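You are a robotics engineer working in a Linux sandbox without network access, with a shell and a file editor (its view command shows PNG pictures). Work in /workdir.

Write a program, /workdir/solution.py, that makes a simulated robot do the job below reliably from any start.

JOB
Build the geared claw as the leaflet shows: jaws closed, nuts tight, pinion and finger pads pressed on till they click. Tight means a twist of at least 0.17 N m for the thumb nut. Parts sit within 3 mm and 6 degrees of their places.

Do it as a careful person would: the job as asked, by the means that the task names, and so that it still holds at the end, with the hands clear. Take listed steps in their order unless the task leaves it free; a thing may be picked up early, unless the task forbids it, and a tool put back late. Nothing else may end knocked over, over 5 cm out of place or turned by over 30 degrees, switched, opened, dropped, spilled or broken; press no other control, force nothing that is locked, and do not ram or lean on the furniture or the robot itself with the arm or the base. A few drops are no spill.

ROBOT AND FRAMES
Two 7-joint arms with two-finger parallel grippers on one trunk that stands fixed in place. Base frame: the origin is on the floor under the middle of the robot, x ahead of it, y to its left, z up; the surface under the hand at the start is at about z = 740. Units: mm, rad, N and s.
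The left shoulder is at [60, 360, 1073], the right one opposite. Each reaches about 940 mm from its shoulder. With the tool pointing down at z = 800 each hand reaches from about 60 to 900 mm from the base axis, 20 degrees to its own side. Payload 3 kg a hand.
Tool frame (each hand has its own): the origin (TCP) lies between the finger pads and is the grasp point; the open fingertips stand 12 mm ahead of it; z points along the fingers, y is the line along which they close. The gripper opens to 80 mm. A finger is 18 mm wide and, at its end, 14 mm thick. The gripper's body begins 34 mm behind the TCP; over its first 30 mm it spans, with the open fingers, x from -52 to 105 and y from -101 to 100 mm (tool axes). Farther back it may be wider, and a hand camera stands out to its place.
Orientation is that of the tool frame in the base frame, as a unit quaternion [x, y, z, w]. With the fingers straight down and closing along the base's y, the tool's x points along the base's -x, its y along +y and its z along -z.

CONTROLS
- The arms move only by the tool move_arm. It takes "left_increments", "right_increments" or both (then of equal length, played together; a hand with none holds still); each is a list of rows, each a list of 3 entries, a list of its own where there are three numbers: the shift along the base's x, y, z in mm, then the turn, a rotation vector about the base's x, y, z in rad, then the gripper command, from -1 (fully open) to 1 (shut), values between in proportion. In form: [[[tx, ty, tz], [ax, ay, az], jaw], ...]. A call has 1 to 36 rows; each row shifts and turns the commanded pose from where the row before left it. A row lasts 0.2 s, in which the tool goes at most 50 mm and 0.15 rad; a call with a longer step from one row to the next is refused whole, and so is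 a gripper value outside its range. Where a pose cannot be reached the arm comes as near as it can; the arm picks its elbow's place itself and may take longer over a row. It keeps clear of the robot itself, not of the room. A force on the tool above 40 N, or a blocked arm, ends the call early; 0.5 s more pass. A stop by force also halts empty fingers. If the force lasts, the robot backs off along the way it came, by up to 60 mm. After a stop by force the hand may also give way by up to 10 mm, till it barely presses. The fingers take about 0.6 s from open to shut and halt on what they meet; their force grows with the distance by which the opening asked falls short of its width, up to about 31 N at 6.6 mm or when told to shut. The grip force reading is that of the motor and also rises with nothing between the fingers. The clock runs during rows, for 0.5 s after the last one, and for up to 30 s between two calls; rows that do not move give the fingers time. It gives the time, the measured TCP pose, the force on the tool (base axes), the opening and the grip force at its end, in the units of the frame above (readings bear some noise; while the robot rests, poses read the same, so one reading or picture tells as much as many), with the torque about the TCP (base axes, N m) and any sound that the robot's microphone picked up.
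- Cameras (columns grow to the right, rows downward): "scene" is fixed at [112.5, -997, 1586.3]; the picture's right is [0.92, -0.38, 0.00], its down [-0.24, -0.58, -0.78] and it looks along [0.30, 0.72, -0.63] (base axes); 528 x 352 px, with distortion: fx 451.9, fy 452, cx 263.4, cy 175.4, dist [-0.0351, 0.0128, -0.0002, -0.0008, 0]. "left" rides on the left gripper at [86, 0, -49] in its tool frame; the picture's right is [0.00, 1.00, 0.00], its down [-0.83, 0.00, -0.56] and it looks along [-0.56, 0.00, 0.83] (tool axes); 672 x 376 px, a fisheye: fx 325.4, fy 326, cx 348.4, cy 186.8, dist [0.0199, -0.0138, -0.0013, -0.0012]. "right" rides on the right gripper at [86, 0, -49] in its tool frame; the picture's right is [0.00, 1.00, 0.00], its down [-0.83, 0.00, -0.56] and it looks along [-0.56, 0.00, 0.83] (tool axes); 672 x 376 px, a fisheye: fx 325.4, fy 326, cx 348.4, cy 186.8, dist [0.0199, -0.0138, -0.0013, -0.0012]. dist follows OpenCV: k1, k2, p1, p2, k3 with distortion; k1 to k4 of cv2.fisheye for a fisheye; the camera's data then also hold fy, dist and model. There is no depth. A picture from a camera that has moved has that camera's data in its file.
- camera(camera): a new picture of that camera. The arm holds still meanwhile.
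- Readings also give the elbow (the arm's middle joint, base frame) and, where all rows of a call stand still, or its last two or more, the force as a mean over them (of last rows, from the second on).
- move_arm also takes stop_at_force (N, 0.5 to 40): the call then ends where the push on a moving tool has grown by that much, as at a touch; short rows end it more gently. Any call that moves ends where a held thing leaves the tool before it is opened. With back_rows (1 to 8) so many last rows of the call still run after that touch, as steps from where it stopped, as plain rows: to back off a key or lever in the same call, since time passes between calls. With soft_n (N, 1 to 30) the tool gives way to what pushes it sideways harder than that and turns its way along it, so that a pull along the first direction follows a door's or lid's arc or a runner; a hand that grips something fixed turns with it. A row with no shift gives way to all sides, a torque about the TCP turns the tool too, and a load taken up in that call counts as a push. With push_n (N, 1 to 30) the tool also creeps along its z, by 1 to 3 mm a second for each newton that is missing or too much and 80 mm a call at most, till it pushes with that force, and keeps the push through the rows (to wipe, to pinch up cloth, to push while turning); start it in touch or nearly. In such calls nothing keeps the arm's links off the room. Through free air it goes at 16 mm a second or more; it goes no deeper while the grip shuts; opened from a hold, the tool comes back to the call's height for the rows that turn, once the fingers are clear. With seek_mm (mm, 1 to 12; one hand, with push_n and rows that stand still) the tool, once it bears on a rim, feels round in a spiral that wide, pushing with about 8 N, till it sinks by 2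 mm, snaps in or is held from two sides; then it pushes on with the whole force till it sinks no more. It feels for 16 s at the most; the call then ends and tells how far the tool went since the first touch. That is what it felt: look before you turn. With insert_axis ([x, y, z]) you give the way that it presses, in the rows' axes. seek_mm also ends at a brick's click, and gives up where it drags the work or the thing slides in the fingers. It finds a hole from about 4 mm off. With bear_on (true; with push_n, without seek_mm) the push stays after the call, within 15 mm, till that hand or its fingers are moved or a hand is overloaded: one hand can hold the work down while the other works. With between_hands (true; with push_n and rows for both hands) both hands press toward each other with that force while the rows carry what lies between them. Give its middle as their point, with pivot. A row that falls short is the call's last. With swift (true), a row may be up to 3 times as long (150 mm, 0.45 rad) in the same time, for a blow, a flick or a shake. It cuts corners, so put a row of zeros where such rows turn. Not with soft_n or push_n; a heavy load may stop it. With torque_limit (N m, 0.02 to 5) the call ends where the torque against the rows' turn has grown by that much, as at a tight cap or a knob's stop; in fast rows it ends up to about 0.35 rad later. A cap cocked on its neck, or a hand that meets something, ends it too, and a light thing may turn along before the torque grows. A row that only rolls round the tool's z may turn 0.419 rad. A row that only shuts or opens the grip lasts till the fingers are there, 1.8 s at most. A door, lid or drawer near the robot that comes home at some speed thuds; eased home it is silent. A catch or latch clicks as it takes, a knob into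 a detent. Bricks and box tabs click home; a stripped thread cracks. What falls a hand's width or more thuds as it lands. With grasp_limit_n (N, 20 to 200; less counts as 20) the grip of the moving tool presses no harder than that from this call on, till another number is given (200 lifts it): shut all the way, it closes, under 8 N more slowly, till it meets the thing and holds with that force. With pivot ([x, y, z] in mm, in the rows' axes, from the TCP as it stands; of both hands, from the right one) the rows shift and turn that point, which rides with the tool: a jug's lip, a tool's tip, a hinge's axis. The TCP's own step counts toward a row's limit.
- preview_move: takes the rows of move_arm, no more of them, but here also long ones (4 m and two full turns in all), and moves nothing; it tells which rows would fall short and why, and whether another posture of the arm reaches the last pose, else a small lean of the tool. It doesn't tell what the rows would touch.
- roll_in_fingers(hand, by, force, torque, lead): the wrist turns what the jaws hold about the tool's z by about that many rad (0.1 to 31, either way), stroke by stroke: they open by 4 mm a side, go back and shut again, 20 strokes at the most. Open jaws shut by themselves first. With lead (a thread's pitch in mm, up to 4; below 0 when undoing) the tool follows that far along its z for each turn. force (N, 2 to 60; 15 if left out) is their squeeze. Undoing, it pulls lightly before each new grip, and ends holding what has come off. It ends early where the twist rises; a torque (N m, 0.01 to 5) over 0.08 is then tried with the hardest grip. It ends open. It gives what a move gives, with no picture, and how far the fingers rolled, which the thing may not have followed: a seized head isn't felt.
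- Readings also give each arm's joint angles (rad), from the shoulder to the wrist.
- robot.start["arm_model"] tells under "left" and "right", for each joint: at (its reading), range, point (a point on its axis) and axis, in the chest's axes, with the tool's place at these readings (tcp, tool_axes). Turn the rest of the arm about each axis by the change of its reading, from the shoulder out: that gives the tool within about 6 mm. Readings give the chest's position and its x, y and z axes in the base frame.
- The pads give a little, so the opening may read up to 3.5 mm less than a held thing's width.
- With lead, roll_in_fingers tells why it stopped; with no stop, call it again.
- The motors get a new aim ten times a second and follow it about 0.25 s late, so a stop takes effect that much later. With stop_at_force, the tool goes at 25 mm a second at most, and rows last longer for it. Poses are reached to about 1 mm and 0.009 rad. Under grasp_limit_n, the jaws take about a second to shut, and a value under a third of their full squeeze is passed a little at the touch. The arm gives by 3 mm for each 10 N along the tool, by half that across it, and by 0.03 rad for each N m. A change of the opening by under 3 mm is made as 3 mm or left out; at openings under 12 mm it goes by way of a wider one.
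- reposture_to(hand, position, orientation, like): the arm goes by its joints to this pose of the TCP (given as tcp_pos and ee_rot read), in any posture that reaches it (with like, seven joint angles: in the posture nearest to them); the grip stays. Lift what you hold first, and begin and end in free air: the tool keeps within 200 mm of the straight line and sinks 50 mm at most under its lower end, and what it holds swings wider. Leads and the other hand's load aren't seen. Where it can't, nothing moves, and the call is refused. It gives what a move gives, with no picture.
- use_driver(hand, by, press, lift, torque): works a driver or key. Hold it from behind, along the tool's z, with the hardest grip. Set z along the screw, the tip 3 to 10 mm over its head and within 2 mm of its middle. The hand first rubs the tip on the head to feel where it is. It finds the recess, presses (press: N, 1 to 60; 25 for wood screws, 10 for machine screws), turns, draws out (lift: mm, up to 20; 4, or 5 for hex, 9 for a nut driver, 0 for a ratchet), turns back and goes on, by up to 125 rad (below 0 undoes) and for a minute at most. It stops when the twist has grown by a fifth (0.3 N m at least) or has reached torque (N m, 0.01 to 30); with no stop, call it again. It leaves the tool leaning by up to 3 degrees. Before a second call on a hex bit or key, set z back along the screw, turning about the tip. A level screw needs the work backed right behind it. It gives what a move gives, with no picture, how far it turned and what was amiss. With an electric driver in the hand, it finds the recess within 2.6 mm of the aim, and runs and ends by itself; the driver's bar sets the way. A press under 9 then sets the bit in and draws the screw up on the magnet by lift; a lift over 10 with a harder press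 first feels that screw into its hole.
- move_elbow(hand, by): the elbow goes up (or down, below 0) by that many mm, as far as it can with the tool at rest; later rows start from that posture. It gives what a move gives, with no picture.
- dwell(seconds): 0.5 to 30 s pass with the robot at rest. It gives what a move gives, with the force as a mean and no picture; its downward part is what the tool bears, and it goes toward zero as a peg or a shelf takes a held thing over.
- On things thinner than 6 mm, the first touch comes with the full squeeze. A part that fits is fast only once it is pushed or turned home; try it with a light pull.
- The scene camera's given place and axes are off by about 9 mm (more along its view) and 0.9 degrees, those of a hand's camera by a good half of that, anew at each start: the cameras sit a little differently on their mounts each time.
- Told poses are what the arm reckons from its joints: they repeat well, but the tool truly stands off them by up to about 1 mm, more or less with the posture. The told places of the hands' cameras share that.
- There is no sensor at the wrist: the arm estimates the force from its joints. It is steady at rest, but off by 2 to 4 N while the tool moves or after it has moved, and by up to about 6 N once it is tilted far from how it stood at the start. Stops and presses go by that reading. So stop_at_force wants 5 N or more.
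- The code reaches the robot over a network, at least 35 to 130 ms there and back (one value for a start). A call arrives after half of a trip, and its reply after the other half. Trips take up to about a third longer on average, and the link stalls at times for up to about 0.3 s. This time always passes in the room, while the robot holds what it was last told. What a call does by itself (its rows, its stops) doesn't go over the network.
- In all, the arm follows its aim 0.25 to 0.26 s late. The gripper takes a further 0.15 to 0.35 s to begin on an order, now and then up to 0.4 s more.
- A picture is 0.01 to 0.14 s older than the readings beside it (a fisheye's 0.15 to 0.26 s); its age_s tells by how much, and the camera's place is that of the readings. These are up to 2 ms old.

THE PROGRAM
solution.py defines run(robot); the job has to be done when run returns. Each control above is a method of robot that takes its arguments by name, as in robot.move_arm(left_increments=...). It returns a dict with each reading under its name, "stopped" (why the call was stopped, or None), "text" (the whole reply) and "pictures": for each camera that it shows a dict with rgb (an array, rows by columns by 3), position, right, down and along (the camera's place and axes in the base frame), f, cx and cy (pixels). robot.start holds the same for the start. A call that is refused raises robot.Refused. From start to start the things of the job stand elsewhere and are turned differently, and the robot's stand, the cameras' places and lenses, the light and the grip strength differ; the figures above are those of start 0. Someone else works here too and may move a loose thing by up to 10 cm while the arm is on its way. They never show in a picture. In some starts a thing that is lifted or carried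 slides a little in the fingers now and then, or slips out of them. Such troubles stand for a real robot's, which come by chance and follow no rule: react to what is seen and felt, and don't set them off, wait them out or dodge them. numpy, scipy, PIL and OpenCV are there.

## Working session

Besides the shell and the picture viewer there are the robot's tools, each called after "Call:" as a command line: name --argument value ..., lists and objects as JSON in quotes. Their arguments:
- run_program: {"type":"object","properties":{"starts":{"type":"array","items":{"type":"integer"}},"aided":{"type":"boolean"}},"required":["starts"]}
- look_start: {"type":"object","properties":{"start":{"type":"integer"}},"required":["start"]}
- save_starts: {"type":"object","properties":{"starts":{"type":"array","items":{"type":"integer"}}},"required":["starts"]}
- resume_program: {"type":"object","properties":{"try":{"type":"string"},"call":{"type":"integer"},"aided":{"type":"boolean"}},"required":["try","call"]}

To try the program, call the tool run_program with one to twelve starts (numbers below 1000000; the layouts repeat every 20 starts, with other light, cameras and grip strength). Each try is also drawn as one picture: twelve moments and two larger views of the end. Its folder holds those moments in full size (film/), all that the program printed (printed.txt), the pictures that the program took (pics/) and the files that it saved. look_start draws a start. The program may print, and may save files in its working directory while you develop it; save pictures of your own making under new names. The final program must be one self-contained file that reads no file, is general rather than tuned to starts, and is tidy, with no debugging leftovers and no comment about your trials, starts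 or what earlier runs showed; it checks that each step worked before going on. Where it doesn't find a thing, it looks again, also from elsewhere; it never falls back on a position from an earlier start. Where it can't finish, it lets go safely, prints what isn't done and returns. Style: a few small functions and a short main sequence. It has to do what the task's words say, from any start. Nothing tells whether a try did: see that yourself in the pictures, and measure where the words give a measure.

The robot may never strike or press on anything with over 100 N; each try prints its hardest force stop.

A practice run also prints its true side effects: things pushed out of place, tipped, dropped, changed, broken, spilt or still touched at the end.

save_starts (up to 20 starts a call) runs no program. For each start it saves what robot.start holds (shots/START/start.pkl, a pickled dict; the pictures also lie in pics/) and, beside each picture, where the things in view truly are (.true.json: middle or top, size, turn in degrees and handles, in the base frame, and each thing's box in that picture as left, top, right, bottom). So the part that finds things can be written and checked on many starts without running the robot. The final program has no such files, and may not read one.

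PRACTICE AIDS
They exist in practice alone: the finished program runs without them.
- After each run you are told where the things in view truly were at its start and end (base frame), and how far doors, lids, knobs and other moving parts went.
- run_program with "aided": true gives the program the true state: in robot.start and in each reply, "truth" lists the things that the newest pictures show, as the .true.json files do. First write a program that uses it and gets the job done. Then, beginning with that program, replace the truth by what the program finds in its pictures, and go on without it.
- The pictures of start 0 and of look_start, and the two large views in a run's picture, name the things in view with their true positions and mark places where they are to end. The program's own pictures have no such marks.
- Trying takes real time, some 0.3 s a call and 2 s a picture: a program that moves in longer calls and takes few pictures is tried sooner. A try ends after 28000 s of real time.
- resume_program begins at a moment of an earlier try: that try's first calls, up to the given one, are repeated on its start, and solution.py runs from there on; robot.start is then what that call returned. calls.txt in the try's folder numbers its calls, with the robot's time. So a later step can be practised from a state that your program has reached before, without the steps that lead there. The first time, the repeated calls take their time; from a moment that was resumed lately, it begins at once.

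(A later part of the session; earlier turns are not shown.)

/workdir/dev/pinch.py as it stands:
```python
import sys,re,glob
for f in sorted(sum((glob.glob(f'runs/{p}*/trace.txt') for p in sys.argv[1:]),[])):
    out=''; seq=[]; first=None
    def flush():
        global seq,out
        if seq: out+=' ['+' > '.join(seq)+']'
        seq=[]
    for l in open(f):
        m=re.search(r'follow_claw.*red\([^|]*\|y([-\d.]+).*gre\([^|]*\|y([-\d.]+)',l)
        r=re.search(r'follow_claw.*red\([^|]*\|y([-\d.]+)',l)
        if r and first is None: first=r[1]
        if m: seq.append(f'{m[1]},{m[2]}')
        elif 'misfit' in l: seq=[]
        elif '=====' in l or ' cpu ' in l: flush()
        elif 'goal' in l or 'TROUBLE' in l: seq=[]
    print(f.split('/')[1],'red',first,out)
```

```bash
cd /workdir && cat src/s3_motion.py src/s4_bench.py
```

```text
# ---------------------------------------------------------------- moving

DOWN = turn("y", 180)


def attitude(yaw, tilt=0.0, roll=0.0):
    """Fingers down, turned by yaw; a positive tilt raises the camera's side."""
    return turn("ZYX", yaw, tilt, roll) @ DOWN


def angles_of(tool):
    (xx, _, _), (yx, _, _), (zx, zy, zz) = tool[:3, :3] @ DOWN.T
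    return np.degrees([np.arctan2(yx, xx), -np.arcsin(np.clip(zx, -1, 1)), np.arctan2(zy, zz)])


def raised(where, by):
    return pose(by * UP) @ where


class Hand:
    def __init__(self, robot, side):
        self.robot, self.side, self.reply = robot, side, robot.start
        self.sign = 1 if side == "left" else -1
        self.shoulder = np.array([60.0, 360.0 * self.sign, 1073.0])
        self.home = pose([430, 440 * self.sign, 1250], DOWN)
        self.lens, self.opening = Lens(), 80.0
        self.load = None    # the part in the fingers and its pose in the tool frame
        self.bite = 0.0     # the width at which that part was gripped
        self.clicks = 0     # push fits heard going home, less those heard popping out

    def call(self, control, **arguments):
        """Runs a control of the robot, listening for clicks."""
        try:
            reply = getattr(self.robot, control)(**arguments)
        except self.robot.Refused as refusal:
            raise Trouble(f"{control} was refused: {refusal}") from None
        heard = "".join(line for line in reply["text"].splitlines() if line.startswith("heard"))
        self.clicks += heard.count("snap") + heard.count("click") - heard.count("pop")
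        return reply

    def act(self, control, **arguments):
        """Runs a control that moves, minding the load; fingers that lose it may shut on a bolt or pin."""
        self.reply = self.call(control, **arguments)
        if self.load and (self.width < min(self.bite / 2, 9) or "left the tool" in str(self.reply["stopped"])):
            self.load = None
            raise Trouble("it has slipped out of the fingers")

    def read(self, name):
        return np.array(self.reply[f"{self.side}_{name}"], float)

    @property
    def tool(self):
        return pose(self.read("tcp_pos"), Rotation.from_quat(self.read("ee_rot")).as_matrix())

    @property
    def width(self):
        return float(self.read("grip_width"))

    def easy_yaw(self, tool):
        """The yaw that puts the last joint in the middle of its range."""
        return heading(tool[:3, 3] - self.shoulder) - 45 * self.sign

    def twist(self, tool):
        return wrap(angles_of(tool)[0] - self.easy_yaw(tool))

    def strain(self, tool):
        """How hard a pose is for the arm by reach, wrist turn and wrist bend; beyond 1 it is too hard."""
        axis = tool[:3, 2]
        flange = tool[:3, 3] - 207 * axis - self.shoulder
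        across = flange - (flange @ axis) * axis
        wrist = flange - 88 * across / np.linalg.norm(across)
        reach, out = np.linalg.norm(wrist), np.hypot(*wrist[:2])
        bend = np.arccos(np.clip((reach ** 2 + 393 ** 2 - 327 ** 2) / (2 * 393 * reach), -1, 1))
        forearm = np.arctan2(wrist[2], out) - bend + 0.21
        straightness = np.degrees(forearm - np.arctan2(axis[2], axis[:2] @ wrist[:2] / out))
        return max(abs(reach - 470) / 238, abs(self.twist(tool)) / 145, (50 - straightness) / 45)

    def path(self, goals, step=48.0, swing=7.5):
        """Poses from here through the goals, turning the way that the wrist allows."""
        poses = [self.tool]
        near = self.easy_yaw(self.tool) + self.sign * (np.degrees(self.read("joint angles")[6]) + 45)
        last = angles_of(self.tool)
        last[0] = near + wrap(last[0] - near)
        for goal in goals:
            start, angles = poses[-1][:3, 3], angles_of(goal)
            near = last[0] if abs(wrap(angles[0] - last[0])) < 10 else self.easy_yaw(goal)
            angles[0] = near + wrap(angles[0] - near)
            count = max(np.linalg.norm(goal[:3, 3] - start) / step, np.abs(angles - last).sum() / swing)
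            for share in np.linspace(0, 1, int(count) + 2)[1:]:
                poses.append(pose(start + share * (goal[:3, 3] - start), attitude(*last + share * (angles - last))))
            last = angles
        return poses

    def rows(self, poses):
        turns = (Rotation.from_matrix(b[:3, :3] @ a[:3, :3].T).as_rotvec() for a, b in zip(poses, poses[1:]))
        return [[(b - a)[:3, 3].tolist(), spin.tolist(), 1 - self.opening / 40]
                for a, b, spin in zip(poses, poses[1:], turns)]

    def play(self, poses, **options):
        """Runs through the poses; gives the reason if the arm stopped early."""
        rows = self.rows(poses)
        for first in range(0, len(rows), 36):
            self.act("move_arm", **{f"{self.side}_increments": rows[first:first + 36]}, **options)
            if self.reply["stopped"]:
                break
        return self.reply["stopped"]

    def move(self, *goals, step=48.0):
        for way in (goals, goals[-1:]):
            poses = self.path(way, step)
            stopped = self.play(poses + poses[-1:] * 2)
            if stopped:
                raise Trouble(f"the {self.side} hand was stopped: {stopped}")
            if np.linalg.norm((self.tool - goals[-1])[:3, 3]) < 4:
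                return
        raise Trouble(f"the {self.side} hand does not get there")

    def reaches(self, *goals):
        rows = self.rows(self.path(goals, 150, 30))
        with suppress(Trouble):
            return "short" not in self.call("preview_move", **{f"{self.side}_increments": rows[:36]})["text"]
        return False

    def lower(self, goal, step=3.0):
        """Feels its way straight down to the goal; gives the height that is left."""
        for _ in range(3):
            height = self.tool[2, 3] - goal[2, 3]
            stopped = self.play(self.path([raised(goal, max(height - 2, 0)), goal], step), stop_at_force=7)
            left = self.tool[2, 3] - goal[2, 3]
            if not stopped or min(left, height - left) < 1.5:
                break
        return left

    def stay(self, rows, **options):
        self.play([self.tool] * (rows + 1), **options)

    def grip(self, opening):
        self.opening = float(opening)
        self.stay(4)

    def look(self):
        picture = self.call("camera", camera=self.side)["pictures"][self.side]
        return View(picture, self.read("tcp_pos"), self.width, self.lens)

    def contorted(self):
        return np.abs(self.read("joint angles")[[2, 4]]).max() > 0.9

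    def straighten(self, tool):
        """Goes by the joints to this pose, with the elbow on top."""
        bearing = heading(tool[:3, 3] - self.shoulder)
        like = np.radians([-self.sign * bearing, 0, 0, 120, 0, 55, self.sign * self.twist(tool) - 45])
        with suppress(Trouble):
            self.reply = self.call("reposture_to", hand=self.side, position=tool[:3, 3].tolist(), like=like.tolist(),
                                   orientation=Rotation.from_matrix(tool[:3, :3]).as_quat().tolist())


class Relief:
    """The height of everything on the table, each thing widened by a margin."""

    ORIGIN = np.array([50.0, -800.0])

    def __init__(self, solids, floor, margin):
        slabs = [apply(where, corners(outline, z, min(z + 10, high))) for shape, where in solids
                 for outline, low, high in shape.prisms for z in np.arange(low, high, 10)]
        self.heights = np.full((1600, 1150), floor, np.float32)
        for slab in sorted(slabs, key=lambda slab: slab[:, 2].max()):
            hull = cv2.convexHull(np.round(slab[:, :2] - self.ORIGIN).astype(np.int32))
            cv2.fillConvexPoly(self.heights, hull, float(slab[:, 2].max()))
            cv2.polylines(self.heights, [hull], True, float(slab[:, 2].max()), max(1, 2 * margin))

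    def at(self, points):
        columns, rows = np.round(points[..., :2] - self.ORIGIN).astype(int).T
        return self.heights[rows.clip(0, 1599), columns.clip(0, 1149)]

    def clears(self, tool, opening, gap=1.4):
        points = apply(tool, hand_points(round(opening)))
        return (points[:, 2] - self.at(points)).min() > gap


# ---------------------------------------------------------------- the bench

@dataclass(eq=False)
class Part:
    kind: Kind
    where: np.ndarray
    seat: np.ndarray = None

    @property
    def middle(self):
        return apply(self.where, self.kind.shape.middle)


class Bench:
    """The two hands, and what is known of the things in front of them."""

    def __init__(self, robot):
        self.hands = [Hand(robot, side) for side in ("right", "left")]
        self.board = self.base = self.leaflet = self.busy = None
        self.parts, self.mounted = [], {}
        self.vain = []      # the kinds and places for which a close look found nothing

    def level(self, z):
        return self.base[2, 3] + z

    def solids(self, without=None):
        fixed = [(BOARD, self.board), (BASE, self.base), (LEAFLET, pose([-3, 0, 0]) @ self.leaflet)]
        return fixed + [(part.kind.shape, part.where) for part in self.parts if part is not without]

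    def around(self, point, without=None):
        """The things that could hide something at this point."""
        return [(shape, where) for shape, where in self.solids(without)
                if np.linalg.norm(apply(where, shape.middle) - point) < shape.radius + 80 and shape is not LEAFLET]

    def relief(self, margin, without=None):
        return Relief(self.solids(without), self.level(TABLE_Z), margin)

    def over(self, tool):
        """The pose above this one from which the hand and its load pass over everything."""
        return raised(tool, max(0, self.level(BOLT_TOP + 48) - tool[2, 3]))

    def route(self, hand, start, goal):
        """Up, across and down; the wrist turns with the fingers plumb, clear of the leaflet and in reach."""
        relief, ends = self.relief(8), [self.over(start), self.over(goal)]
        yaws = np.linspace(*(hand.easy_yaw(end) + hand.twist(end) for end in ends), 3)

        def awkward(tool):
            turned = (pose(tool[:3, 3], attitude(yaw)) for yaw in range(0, 360, 45))
            return max(hand.strain(tool), 1) + sum(not relief.clears(each, 80) for each in turned)

        detours = grid((0, -40, 40, -80, 80, -130), [0], [0])
        across = [min((pose(point + detour, attitude(yaw)) for detour in detours), key=awkward)
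                  for point, yaw in zip(np.linspace(*ends, 3)[:, :3, 3], yaws)]
        return [ends[0], *across, ends[1], goal]

    def unwind(self, hand):
        """An arm that has wound itself up would swing its elbow out; it takes a plain posture first."""
        if hand.contorted():
            clear = raised(hand.tool, max(0, self.level(BOLT_TOP + 110) - hand.tool[2, 3]))
            hand.play(hand.path([clear]))
            hand.straighten(clear)

    def park(self, hand):
        if np.linalg.norm((hand.tool - hand.home)[:3, 3]) > 20:
            if self.leaflet is None:
                hand.play(hand.path([hand.home]))
            else:
                self.unwind(hand)
                hand.play(hand.path(self.route(hand, hand.tool, hand.home)))
        if np.linalg.norm((hand.tool - hand.home)[:3, 3]) > 20:
            hand.straighten(hand.home)

    def make_way(self, hand):
        for other in self.hands:
            if other is not hand:
                self.park(other)
        self.unwind(hand)
        self.busy = hand

    def travel(self, hand, goal):
        self.make_way(hand)
        hand.move(*self.route(hand, hand.tool, goal))

    def remoteness(self, points):
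        """Nought on and beside the board, one at 400 mm further out."""
        beyond = np.abs(apply(inverse(self.board), points)[..., :2] + [30, 0]) - [200, 350]
        return np.maximum(beyond.max(-1), 0) / 400

    def clicks(self):
        return sum(hand.clicks for hand in self.hands)

    def loose(self, kind):
        return [part for part in self.parts if part.kind is kind and part not in self.mounted.values()]


def aimed(target, distance, yaw, tilt):
    """The tool pose from which the camera looks at the target from that distance."""
    axes = attitude(yaw, tilt)
    return pose(target - axes @ apply(MOUNT, distance * UP), axes)


def find_base(bench):
    """Looks over the table from above until the base shows."""
    strip, plate = grid([-67], range(-40, 41, 16), [10]), grid((-40, 0, 70), (-40, -10, 45), [0])
    beside = np.vstack([strip + [20, 0, -10], strip - [20, 0, 10], plate])
    marks = [("white", strip, 2), ("white", beside, -2), ("orange", plate, 1)]
    places = grid(range(300, 800, 7), range(-400, 400, 7), [740 - TABLE_Z])
    for (x, y), hand in product(((460, 60), (360, 200), (580, 200)), bench.hands):
        for each in bench.hands:
            bench.park(each)
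        hand.move(pose([x, y * hand.sign, 1090], attitude(0, 5)))
        views = [hand.look()]
        for base in vote(views, marks, places, range(-180, 180, 12))[:10]:
            base = fit(BASE, base, views, (9, 9, 5, 0, 0, 9), reaches=(8, 6, 4, 3, 2))
            if match(BASE, base, views) > 0.55:
                bench.board = bench.base = base
                return find_leaflet(bench, views)
    raise Trouble("the base was not found")


def find_leaflet(bench, views):
    """The leaflet is a wide white sheet that leans back behind the board."""
    leaning, across = pose(axes=turn("y", 27)), range(-195, 196, 39)
    sheet = apply(leaning, grid([0], across, (8, 50)))
    edge = np.vstack([grid([-8], across, [0]), apply(leaning, grid([0], (-218, 218), (10, 40, 70)))])
    marks = [("white", sheet, 1), ("white", edge, -1)]
    start = np.r_[bench.base[:2, 3], bench.level(TABLE_Z)]
    foot = vote(views, marks, start + grid(range(120, 400, 8), range(-200, 201, 20), [0]), range(-30, 31, 3))[0]
    yaws = heading(foot[:, 0]) + np.arange(-3, 3.1, 0.75)
    foot = vote(views, marks, foot[:3, 3] + grid(range(-16, 17, 2), range(-24, 25, 4), [0]), yaws)[0]
    bench.leaflet = foot @ leaning


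def look_from(bench, hand, stands):
    """A picture from each stand (x and y from the base, distance, yaw, tilt) that the arm can take."""
    views, relief = [], bench.relief(10)
    for x, y, distance, yaw, tilt in stands:
        target = bench.base[:3, 3] + [x, y * hand.sign, 0]
        for tool in (aimed(target, distance, yaw * hand.sign, tilt - less) for less in (0, 10, 20)):
            if hand.strain(tool) < 1 and relief.clears(raised(tool, -15), 80):
                views.append(view_from(bench, hand, tool))
                break
    return views


NEAR_STANDS = ((0, 0, 215, 0, 0), (0, 0, 200, 0, 28), (0, 0, 190, -90, 28), (0, 0, 200, -90, -20), (0, 0, 190, -150, 0))
WIDE_STANDS = ((90, 30, 250, -90, 0), (70, 190, 300, 0, 0), (-90, 240, 300, 0, 20), (-110, 60, 300, 0, 20))


def calibrate(bench, hand):
    """Learns from views of the base how the hand's camera really sits; gives those views."""
    views = look_from(bench, hand, NEAR_STANDS + WIDE_STANDS)
    base = fit(BASE, bench.base, views, (9, 9, 5, 0, 0, 3), reaches=(20, 16, 12, 8, 5, 3, 2, 1.5),
               lens_slack=(8, 8, 8, 1.5, 1.5, 1.5))
    wood = apply(base, grid(range(-160, 120, 20), (-280, -260, -140, -120, 120, 140, 260, 280), [BOARD_Z]))
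    tones = np.vstack([view.sample(view.rgb, view.project(wood))[view.shows(wood)] for view in views])
    hand.lens.gain = BOARD_COLOUR / np.median(tones, axis=0)
    for view in views:
        view.prepare()
    if match(BASE, base, views) < 0.55:
        raise Trouble(f"the {hand.side} camera's views of the base do not agree")
    bench.board = bench.base = base
    return views


def sightings(bench, kind, views):
    """Places where several views show a patch like this kind, the most seen first."""
    eyes, points = [], []
    for view in views:
        for point in blobs(view, kind, bench.level(BOARD_Z + 5)):
            x, y, _ = apply(inverse(bench.base), point)
            if abs(x) < 330 and abs(y) < 600 and not hidden(point, view.eye, [(LEAFLET, bench.leaflet)]):
                eyes.append(view.eye)
                points.append(point)
    points = np.reshape(points, (-1, 3))
    slopes = points - np.reshape(eyes, (-1, 3))
    levels = points + np.arange(-12, 70, 3)[:, None, None] * slopes / slopes[:, 2:]
    while levels.shape[1]:
        gaps = np.linalg.norm(levels[:, :, None] - levels[:, None], axis=3) / (5 + 0.3 * kind.shape.radius)
        odd = 0.01 * np.abs(levels[..., 2] - bench.level(BOARD_Z + 5)) + 5 * bench.remoteness(levels)
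        votes = np.exp(-gaps ** 2).sum(2) - odd
        level, best = np.unravel_index(votes.argmax(), votes.shape)
        yield levels[level, gaps[level, best] < 1].mean(0)
        levels = levels[:, gaps[level, best] > 1.5]


def hidden(point, eye, others):
    """Whether most of a small patch round the point is out of sight."""
    patch = point + grid((-6, 6), (-6, 6), [0])
    return any(shape.hides(apply(inverse(at), patch), apply(inverse(at), eye)).sum() > 2 for shape, at in others)


def best_views(views, point, others, count=4):
    """The views that show a point from nearest by, of one camera if possible."""
    shown = [view for view in views if view.shows(point)[0] and not hidden(point, view.eye, others)]
    shown.sort(key=lambda view: np.linalg.norm(view.eye - point))
    alike = [view for view in shown if view.lens is shown[0].lens]
    return (alike if len(alike) > 2 else shown)[:count]


def look_again(bench, times):
    """New views of the table, each time from somewhat other places."""
    spread, aside = ((1, 0), (1.3, 35), (1.7, -35))[times % 3]
    stands = [(x + aside, y * spread, *rest) for x, y, *rest in NEAR_STANDS[:1] + WIDE_STANDS]
    return [view for hand in bench.hands for view in look_from(bench, hand, stands)]


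def filling(kind, where, views):
    """How much of a part at this pose would show in its kind's colour."""
    prisms = zip(kind.shape.corners, kind.shape.centres)
    inner = apply(where, np.vstack([(outer + 2 * centre) / 3 for outer, centre in prisms]))
    return np.mean([view.sample(view.colour(kind.colour), view.project(inner)).mean() for view in views])


def credit(bench, part, quality, views):
    """How much speaks for a find: its edges, its colour, its place, and no vain look there before."""
    vain = sum(kind is part.kind and np.linalg.norm(point - part.middle) < 25 for kind, point in bench.vain)
    return quality + min(filling(part.kind, part.where, views), 0.6) / 2 - bench.remoteness(part.middle) - 0.15 * vain


SURE, LIKELY = 0.68, 0.3    # credits of a find


def finds(bench, kind, views, earlier):
    """(credit, part) for places where a part of this kind may lie, until enough of them are sure."""
    relief, found = bench.relief(0), []
    wanted = kind.count - sum(part.kind is kind for part in bench.parts)
    for point in chain(earlier, islice(sightings(bench, kind, views), 10)):
        sure = [part for score, part in found if score > SURE]
        if len(sure) >= wanted:
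            break
        point[2] = max(point[2], min(relief.at(point), bench.level(0)) + 5)
        others = bench.around(point)
        seen = best_views(views, point + 4 * UP, others)
        alike = [part for part in bench.parts + sure if part.kind.colour == kind.colour]
        if len(seen) > 1 and all(np.linalg.norm(part.middle - point) > 14 for part in alike):
            where, quality = recognise(kind, point, seen, others, 8 + 0.2 * kind.shape.radius)
            found.append((credit(bench, Part(kind, where), quality, seen), Part(kind, where)))
    return found


def adopt(bench, found, least):
    """Takes the best finds for parts, as far as they are wanted and do not lie inside other things."""
    for score, part in sorted(found, key=lambda entry: -entry[0]):
        alike = [other for other in bench.parts if other.kind is part.kind]
        apart = all(np.linalg.norm(other.middle - part.middle) > 12 for other in alike)
        free = score > SURE or sunk(part.kind.shape, part.where, bench.around(part.middle)) < 0.25
        if score > least and len(alike) < part.kind.count and apart and free:
            bench.parts.append(part)


def survey(bench, views):
    """Finds all loose parts anew, trying first where they were."""
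    earlier = {kind: [part.middle for part in bench.loose(kind)] for kind in KINDS}
    bench.parts, found = list(bench.mounted.values()), []
    for kind in KINDS:
        found += finds(bench, kind, views, earlier[kind])
        adopt(bench, found, SURE)
    adopt(bench, found, LIKELY)


def take_stock(bench):
    find_base(bench)
    views = [view for hand in bench.hands for view in calibrate(bench, hand)]
    find_leaflet(bench, views)
    survey(bench, views)


def close_stands(bench, hand, point, others=()):
    """Tool poses that show a point from nearby, each from a direction far from those before it."""
    relief, options, stands = bench.relief(8), [], []
    height = bench.over(pose(point))[2, 3] - MOUNT[2, 3] - point[2]
    for yaw, slant in product(range(0, 360, 15), (12, 27, 42)):
        way = turn("z", yaw) @ [-np.tan(np.radians(slant)), 0, 1]
        tool = pose(point + height * way - attitude(yaw) @ MOUNT[:3, 3], attitude(yaw))
        if hand.strain(tool) < 0.98 and relief.clears(tool, 80) and not hidden(point, point + height * way, others):
            options.append((tool, way / np.linalg.norm(way)))
    apart, strains = np.array([way[2] for _, way in options]), np.array([hand.strain(tool) for tool, _ in options])
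    for _ in options:
        tool, taken = options[np.argmax(apart - 0.25 * strains)]
        apart = np.minimum(apart, [np.linalg.norm(way - taken) for _, way in options])
        stands.append(tool)
    return stands


def view_from(bench, hand, tool):
    hand.opening = 80.0
    bench.travel(hand, tool)
    return hand.look()


def examine(bench, part):
    """Looks at a loose part from close by, with a hand that gets well round it, until its pose is sure."""
    views, others = [], bench.around(part.middle, part)
    hands = sorted(bench.hands, key=lambda hand: abs(np.linalg.norm(part.middle - hand.shoulder) - 560))
    hand, stands = max(((hand, close_stands(bench, hand, part.middle, others)) for hand in hands),
                       key=lambda choice: min(len(choice[1]), 24))
    for tool in stands[:4]:
        views.append(view_from(bench, hand, tool))
        if len(views) > 1:
            where, quality = recognise(part.kind, part.middle, views, others, expected=[part.where])
            needed = 0.5 if lean(where) < 1 else 0.35 if len(views) == len(stands[:4]) else 1
            if quality > needed and filling(part.kind, where, views) > 0.1:
                part.where = where
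                return views
    bench.vain.append((part.kind, part.middle))
    raise Trouble(f"the {part.kind.name} is not where it was")
```

```bash
cd /workdir && ls runs 2>/dev/null | tail -3; cat dev/tr.sh; d=$(ls -d */032_start172 2>/dev/null); echo $d; tail -20 $d/printed.txt | cut -c1-260
```

```text
032_start169
032_start172
032_start178
#!/bin/bash
# compact trace: tr.sh run_start [from] [to]
sed -E 's/(left|right) joints allow a turn about the tool.s z of: \[[^]]*\]//; s/the force on the tool changed by as much as was asked; the commanded.*/FORCE/; s/ \((left|right) hand\)//; s/ cpu[0-9]$//; s/[ |]+$//; s/stop_at_force/saf/; s/move_arm //; s/, /,/g; s/  +/ /g' /workdir/runs/$1/trace.txt | grep -vE '#[0-9]+ [lr] \{\} \[[^]]*\] F \[[^]]*\] w [0-9.]+$' | grep -vE "\{'saf': 7\} \[[^]]*\] F \[[^]]*\] w [0-9.]+$" | awk -v a=${2:-0} -v b=${3:-99999} '{t=substr($1,2)+0; if(t>=a&&t<=b)print}' | cut -c1-${W:-250}
runs/032_start172
servo: it has slipped out of the fingers
green jaw: it has slipped out of the fingers
green jaw: the grip on the green jaw is not right
green jaw: the grip on the green jaw is not right
The claw is built.
```

```bash
cd /workdir && python3 dev/pinch.py 032 | cut -c1-250
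```

```text
032_start157 red -1.8  [-2.1,1.4 > 0.1,0.1] [0.5,0.8]
032_start161 red -2.3  [-2.0,2.3 > -0.3,-1.3 > 0.2,-1.0] [1.6,0.8 > 0.2,-1.0]
032_start167 red -4.3  [-4.1,4.3 > 0.4,-0.4] [1.6,0.1 > 1.6,0.1 > 1.1,-0.5]
032_start169 red -2.4  [-2.1,2.6 > 0.1,-1.0] [0.7,0.0]
032_start172 red -2.4  [-2.4,1.4 > 0.6,-0.0] [1.4,1.1 > 0.4,-0.6]
032_start178 red -3.1  [-3.2,4.3 > 0.7,0.0] [0.4,-0.7]
```

```bash
cd /workdir && tail -42 runs/032_start172/trace.txt | cut -c1-330; tail -20 runs/032_start172/calls.txt | cut -c1-200; cat dev/trace.py | head -150
```

```text
[1831] reach_for refit [ 0.11 -0.07 -0.31] cpu0
[1832]   #524 move_arm l {} [510.2, 44.0, 770.3] F [-1.3, 0.2, 5.1] w 16.8 stops so far: 1, the hardest at 40 N | stopped in row 2 (left hand): the force on the tool passed its limit at 40 N (the readings are from after the stop); the commanded pose is now the measured one
[1835] pick_up w16.8 held[ 0.2  0.  14. ] cpu0
[1838] check_load d[0.01 0.22 4.34] rot[-0.25  3.97  0.01] m0.61 cpu1
[1838] follow_claw (520.3,-69.6,777.8|y0.8,l0.0) ser(60.3,19.3,-16.0|y0.1,l0.0) red(18.7,23.9,10.0|y0.6,l0.0) gre(18.8,-24.3,10.0|y-0.3,l0.0) cpu1
[1841]   goal (453.4,-61.3,815.6|[-89.  -4.  -0.]) at (453.3,-61.5,828.9|[-89.  -4.  -0.])
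[1843]   #529 move_arm l {'stop_at_force': 7} [453.6, -61.9, 816.5] F [-1.1, -0.3, 1.8] w 16.1 
[1846]   #530 move_arm l {'push_n': 16} [453.3, -62.4, 814.9] F [-6.5, 4.4, 15.8] w 16.1 heard: snap
[1859] follow_claw (520.5,-69.9,777.8|y0.7,l0.0) ser(60.3,19.3,-16.0|y0.1,l0.0) red(18.9,23.9,10.0|y0.4,l0.0) gre(18.7,-24.2,10.0|y-0.5,l0.0) cpu3
[1859] misfit 0.90 cpu1
[1859] ===== green finger pad 0 call 537
[1872] examine 2 views (618.6,64.9,754.2|y0.0,l0.0) q0.79 fill1.00 cpu1
[1872] make_plan left seats=True pick(618.6,64.9,768.2|[-120.    0.    0.]) e0.35 place(453.9,-79.3,811.3|[-89.   0.   0.]) e0.15 grip[0. 0. 7.] lean>0 cpu4
[1886]   #546 move_arm l {'stop_at_force': 7} [618.5, 65.0, 767.4] F [-0.5, -1.2, 1.1] w 25.9 
[1886] reach_for refit [ 0.15 -0.14 -0.57] cpu0
[1890] pick_up w14.2 held[-0.12  0.   13.81] cpu0
[1893] check_load d[1.15 0.04 0.23] rot[-0.    0.02 -0.  ] m0.57 cpu0
[1893] follow_claw (520.7,-70.2,777.8|y0.8,l0.0) ser(60.3,19.3,-16.0|y0.2,l0.0) red(19.2,23.9,10.0|y0.3,l0.0) gre(18.8,-24.4,10.0|y-0.4,l0.0) cpu1
[1896]   goal (454.2,-81.2,811.4|[-89.  -0.   0.]) at (454.3,-81.2,824.0|[-89.  -0.   0.])
[1898]   #552 move_arm l {'stop_at_force': 7} [454.5, -81.2, 822.4] F [0.2, -0.2, 2.3] w 15.6 stopped in row 4 (left hand): the force on the tool changed by as much as was asked; the commanded pose now lies on the row's line, as far along as the tool got
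[1899]   #553 move_arm l {'stop_at_force': 7} [454.1, -81.2, 822.4] F [-0.1, -2.3, 0.2] w 15.6 stopped in row 3 (left hand): the force on the tool changed by as much as was asked; the commanded pose now lies on the row's line, as far along as the tool got
[1902]   #554 move_arm l {'push_n': 16} [454.9, -83.2, 820.8] F [0.0, -1.3, 15.8] w 15.6 
[1913]   #555 move_arm l {'push_n': 22, 'seek_mm': 4} [455.2, -87.6, 812.0] F [-1.8, -2.5, 3.1] w 15.6 the left tool went since the first touch: [0.5, -4.3, -9.0] | stopped in row 3 (left hand): it sank and bears again, or is held from two sides; the commanded pose is now the measured one
[1916]   #556 move_arm l {'push_n': 25} [457.0, -90.8, 811.0] F [-7.1, 0.1, 25.1] w 15.6 
[1918]   #557 move_arm l {'push_n': 28} [457.9, -91.9, 811.0] F [-5.1, -2.5, 26.2] w 15.6 
[1921]   #558 move_arm l {'push_n': 30} [458.1, -92.7, 810.7] F [-5.8, -2.6, 29.1] w 15.6 
[1935] follow_claw (520.2,-69.4,777.7|y-0.3,l0.0) ser(60.3,19.3,-16.0|y0.2,l0.0) red(19.2,24.0,10.0|y-1.7,l0.0) gre(18.4,-24.3,10.0|y-2.8,l0.0) cpu3
[1935] misfit inf cpu0
[1944]   #567 move_arm l {'stop_at_force': 7} [453.8, -74.7, 824.1] F [-2.3, -1.2, 1.6] w 0.0 
[1947]   #568 move_arm l {'push_n': 26} [454.0, -75.6, 819.6] F [-5.1, 3.9, 26.3] w 0.0 
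[1954]   #572 move_arm l {'stop_at_force': 7} [453.3, -57.1, 825.0] F [-0.7, -0.9, 3.1] w 0.0 stopped in row 6 (left hand): the force on the tool changed by as much as was asked; the commanded pose now lies on the row's line, as far along as the tool got
[1957]   #573 move_arm l {'push_n': 26} [453.5, -57.6, 824.7] F [-7.0, 6.0, 24.6] w 0.0 
[1970]   #578 move_arm r {'stop_at_force': 7} [580.8, -44.7, 820.5] F [-1.4, 0.4, 4.9] w 0.0 
[1973]   #579 move_arm r {'push_n': 26} [581.7, -43.9, 820.4] F [-6.6, -3.8, 26.3] w 0.0 
[1986]   #584 move_arm l {'stop_at_force': 7} [454.1, -74.3, 824.1] F [0.0, -0.6, 0.4] w 0.0 
[1988]   #585 move_arm l {'push_n': 26} [454.8, -74.8, 819.7] F [-6.6, 7.3, 27.3] w 0.0 
[1995]   #589 move_arm l {'stop_at_force': 7} [453.2, -57.3, 825.1] F [-0.3, -0.6, 1.1] w 0.0 
[1998]   #590 move_arm l {'push_n': 26} [453.7, -57.9, 824.9] F [-7.9, 8.8, 26.3] w 0.0 
[2011]   #595 move_arm r {'stop_at_force': 7} [580.4, -44.2, 820.7] F [-0.3, 0.4, 4.8] w 0.0 stopped in row 6 (right hand): the force on the tool changed by as much as was asked; the commanded pose now lies on the row's line, as far along as the tool got
[2012]   #596 move_arm r {'stop_at_force': 7} [580.8, -44.7, 820.6] F [-2.1, 1.5, 7.7] w 0.0 
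[2014]   #597 move_arm r {'push_n': 26} [581.4, -43.9, 820.6] F [-7.2, -2.2, 25.9] w 0.0 
[2021] cpu 818.084772193 maxrss 272
581 1975.5 s move_arm
582 1979.3 s move_arm
583 1984.0 s move_arm
584 1985.8 s move_arm
585 1988.3 s move_arm
586 1989.9 s move_arm
587 1991.1 s move_arm
588 1993.3 s move_arm
589 1995.1 s move_arm
590 1997.7 s move_arm
591 1999.1 s move_arm
592 2000.2 s move_arm
593 2004.5 s move_arm
594 2008.8 s move_arm
595 2010.9 s move_arm
596 2011.9 s move_arm
597 2014.4 s move_arm
598 2016.0 s move_arm
599 2017.2 s move_arm
600 2021.1 s move_arm


# ======== development tracing ========
import pickle, time, os, traceback
np.set_printoptions(precision=2, suppress=True, linewidth=200)
LOG = open("trace.txt", "w"); JOINTS = open("joints.txt", "w"); SHOTS = []; STATE = {}
def log(*a): print(f"[{STATE.get('clock',0):.0f}]", *a, file=LOG, flush=True)
def fp(T): return f"({T[0,3]:.1f},{T[1,3]:.1f},{T[2,3]:.1f}|y{heading(T[:,0]):.1f},l{lean(T):.1f})"
def ft(T): return f"({T[0,3]:.1f},{T[1,3]:.1f},{T[2,3]:.1f}|{angles_of(T).round(0)})"
class Spy:
    def __init__(s, r): s.r = r; s.start = r.start; s.Refused = r.Refused; s.n = 0
    def __getattr__(s, name):
        def call(**k):
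            s.n += 1; out = getattr(s.r, name)(**k)
            if 'clock' in out: STATE['clock'] = out['clock']
            if out.get('truth'): STATE['truth'] = out['truth']
            extra = ' | '.join(x for x in out['text'].split('\n') if not x.startswith(('left_', 'right_', 'chest', 'clock', 'left joints', 'right joints', 'hardest press') + ('stops so far',) * (x == STATE.get('stops', 'stops so far: 0'))))
            STATE['stops'] = next((x for x in out['text'].split('\n') if x.startswith('stops so far')), STATE.get('stops', 'stops so far: 0'))
            side = k.get('hand') or ('left' if 'left_increments' in k else 'right')
            opts = {a: b for a, b in k.items() if 'increments' not in a and a not in ('position', 'orientation', 'like', 'hand')}
            if side + '_elbow' in out and name != 'camera': print(s.n, out['clock'], name, side[0], out[side + '_tcp_pos'], out[side + '_joint angles'], out[side + '_elbow'], out[side + '_grip_width'], out[side + '_ft_force'], file=JOINTS, flush=True)
            if name == 'preview_move':
                if 'short' in extra: log('  preview', extra[:170])
            elif name != 'camera' and (opts or extra or name != 'move_arm'):
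                log(f'  #{s.n}', name, side[0], opts, out[side + '_tcp_pos'], 'F', out[side + '_ft_force'], 'w', out[side + '_grip_width'], extra[:260])
            return out
        return call
_look = Hand.look
def look(self):
    v = _look(self); SHOTS.append(dict(rgb=cv2.imencode('.png', v.rgb.astype(np.uint8))[1], tool=v.tool, opening=v.opening, focal=v.focal, centre=v.centre, warp=v.warp, side=self.side, skew=self.lens.skew, gain=self.lens.gain, truth=STATE.get('truth'), clock=STATE.get('clock'), tag=traceback.extract_stack()[-2 - (traceback.extract_stack()[-2].name == 'view_from')].name, step=STATE.get('step'), load=self.load and (self.load[0].kind.name, self.load[1]), base=STATE['bench'].base, parts=[(p.kind.name, p.where) for p in STATE['bench'].parts])); return v
Hand.look = look
def traced(name, before=None, after=None):
    f = globals()[name]
    def g(*a, **k):
        t = time.process_time(); pre = before(*a) if before else None
        r = f(*a, **k)
        if after: log(name, after(r, pre, *a), f'cpu{time.process_time()-t:.0f}')
        return r
    globals()[name] = g
traced('find_base', lambda b: STATE.update(bench=b), lambda r, p, b: fp(b.base) + ' leaflet' + fp(b.leaflet))
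traced('calibrate', None, lambda r, p, b, h: f"{h.side} {len(r)} {fp(b.base)} {h.lens.skew[:3,3]} m{match(BASE,b.base,r):.2f}")
traced('survey', None, lambda r, p, b, *v: ' '.join(q.kind.name[:3] + fp(q.where) for q in b.parts if q not in b.mounted.values()) + ' leaflet' + fp(b.leaflet))
traced('attempt', lambda b, s, f: (STATE.update(step=s.name), log('=====', s.name, f, 'call', b.hands[0].robot.n)))
traced('examine', None, lambda r, p, b, q: f"{len(r)} views {fp(q.where)} q{match(q.kind.shape,q.where,r,b.around(q.middle,q)):.2f} fill{filling(q.kind,q.where,r):.2f}")
traced('make_plan', None, lambda r, p, b, q, *a: f"{r.hand.side} seats={r.seats} pick{ft(q.where@r.hold)} e{effort(b,r.hand,q.where@r.hold):.2f} place{ft(r.target@r.hold)} e{effort(b,r.hand,r.target@r.hold):.2f} grip{apply(inverse(r.hold),q.kind.grips[0][0])} lean>{lean(r.target):.0f}")
traced('reach_for', lambda b, q, *a: q.where, lambda r, p, b, q, plan, v: f"refit {(q.where-p)[:3,3]}")
traced('pick_up', None, lambda r, p, b, q, plan: f"w{plan.hand.width} held{plan.hand.load[1][:3,3]}")
traced('check_load', lambda b, h, v: h.load[1], lambda r, p, b, h, v: f"d{(h.load[1]-p)[:3,3]} rot{np.degrees(Rotation.from_matrix(h.load[1][:3,:3]@p[:3,:3].T).as_rotvec())} m{match(h.load[0].kind.shape,h.load[0].where,[v]):.2f}")
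traced('follow_claw', None, lambda r, p, b, v: fp(b.base) + ''.join(f" {n[:3]}{fp(inverse(b.base)@b.mounted[n].where)}" for n in ('servo', 'red jaw', 'green jaw') if n in b.mounted))
for n in ('slide_on', 'press_on', 'screw_on'): traced(n, lambda h, g: log('  goal', ft(g), 'at', ft(h.tool)))
for s in STEPS: s.fasten = globals()[s.fasten.__name__]
traced('misfit', None, lambda r, *a: f"{r:.2f}")
_T = Trouble.__init__
def _init(self, *a): log('TROUBLE', *a); _T(self, *a)
Trouble.__init__ = _init
_run = run
def run(robot):
    import cProfile; P = cProfile.Profile(time.process_time)
    try: P.runcall(_run, Spy(robot)); P.dump_stats('prof')
    except Exception: log(traceback.format_exc()); print(traceback.format_exc()[-400:])
    finally: log('cpu', time.process_time(), 'maxrss', __import__('resource').getrusage(0).ru_maxrss // 1024); pickle.dump(SHOTS, open('shots.pkl', 'wb'))
```

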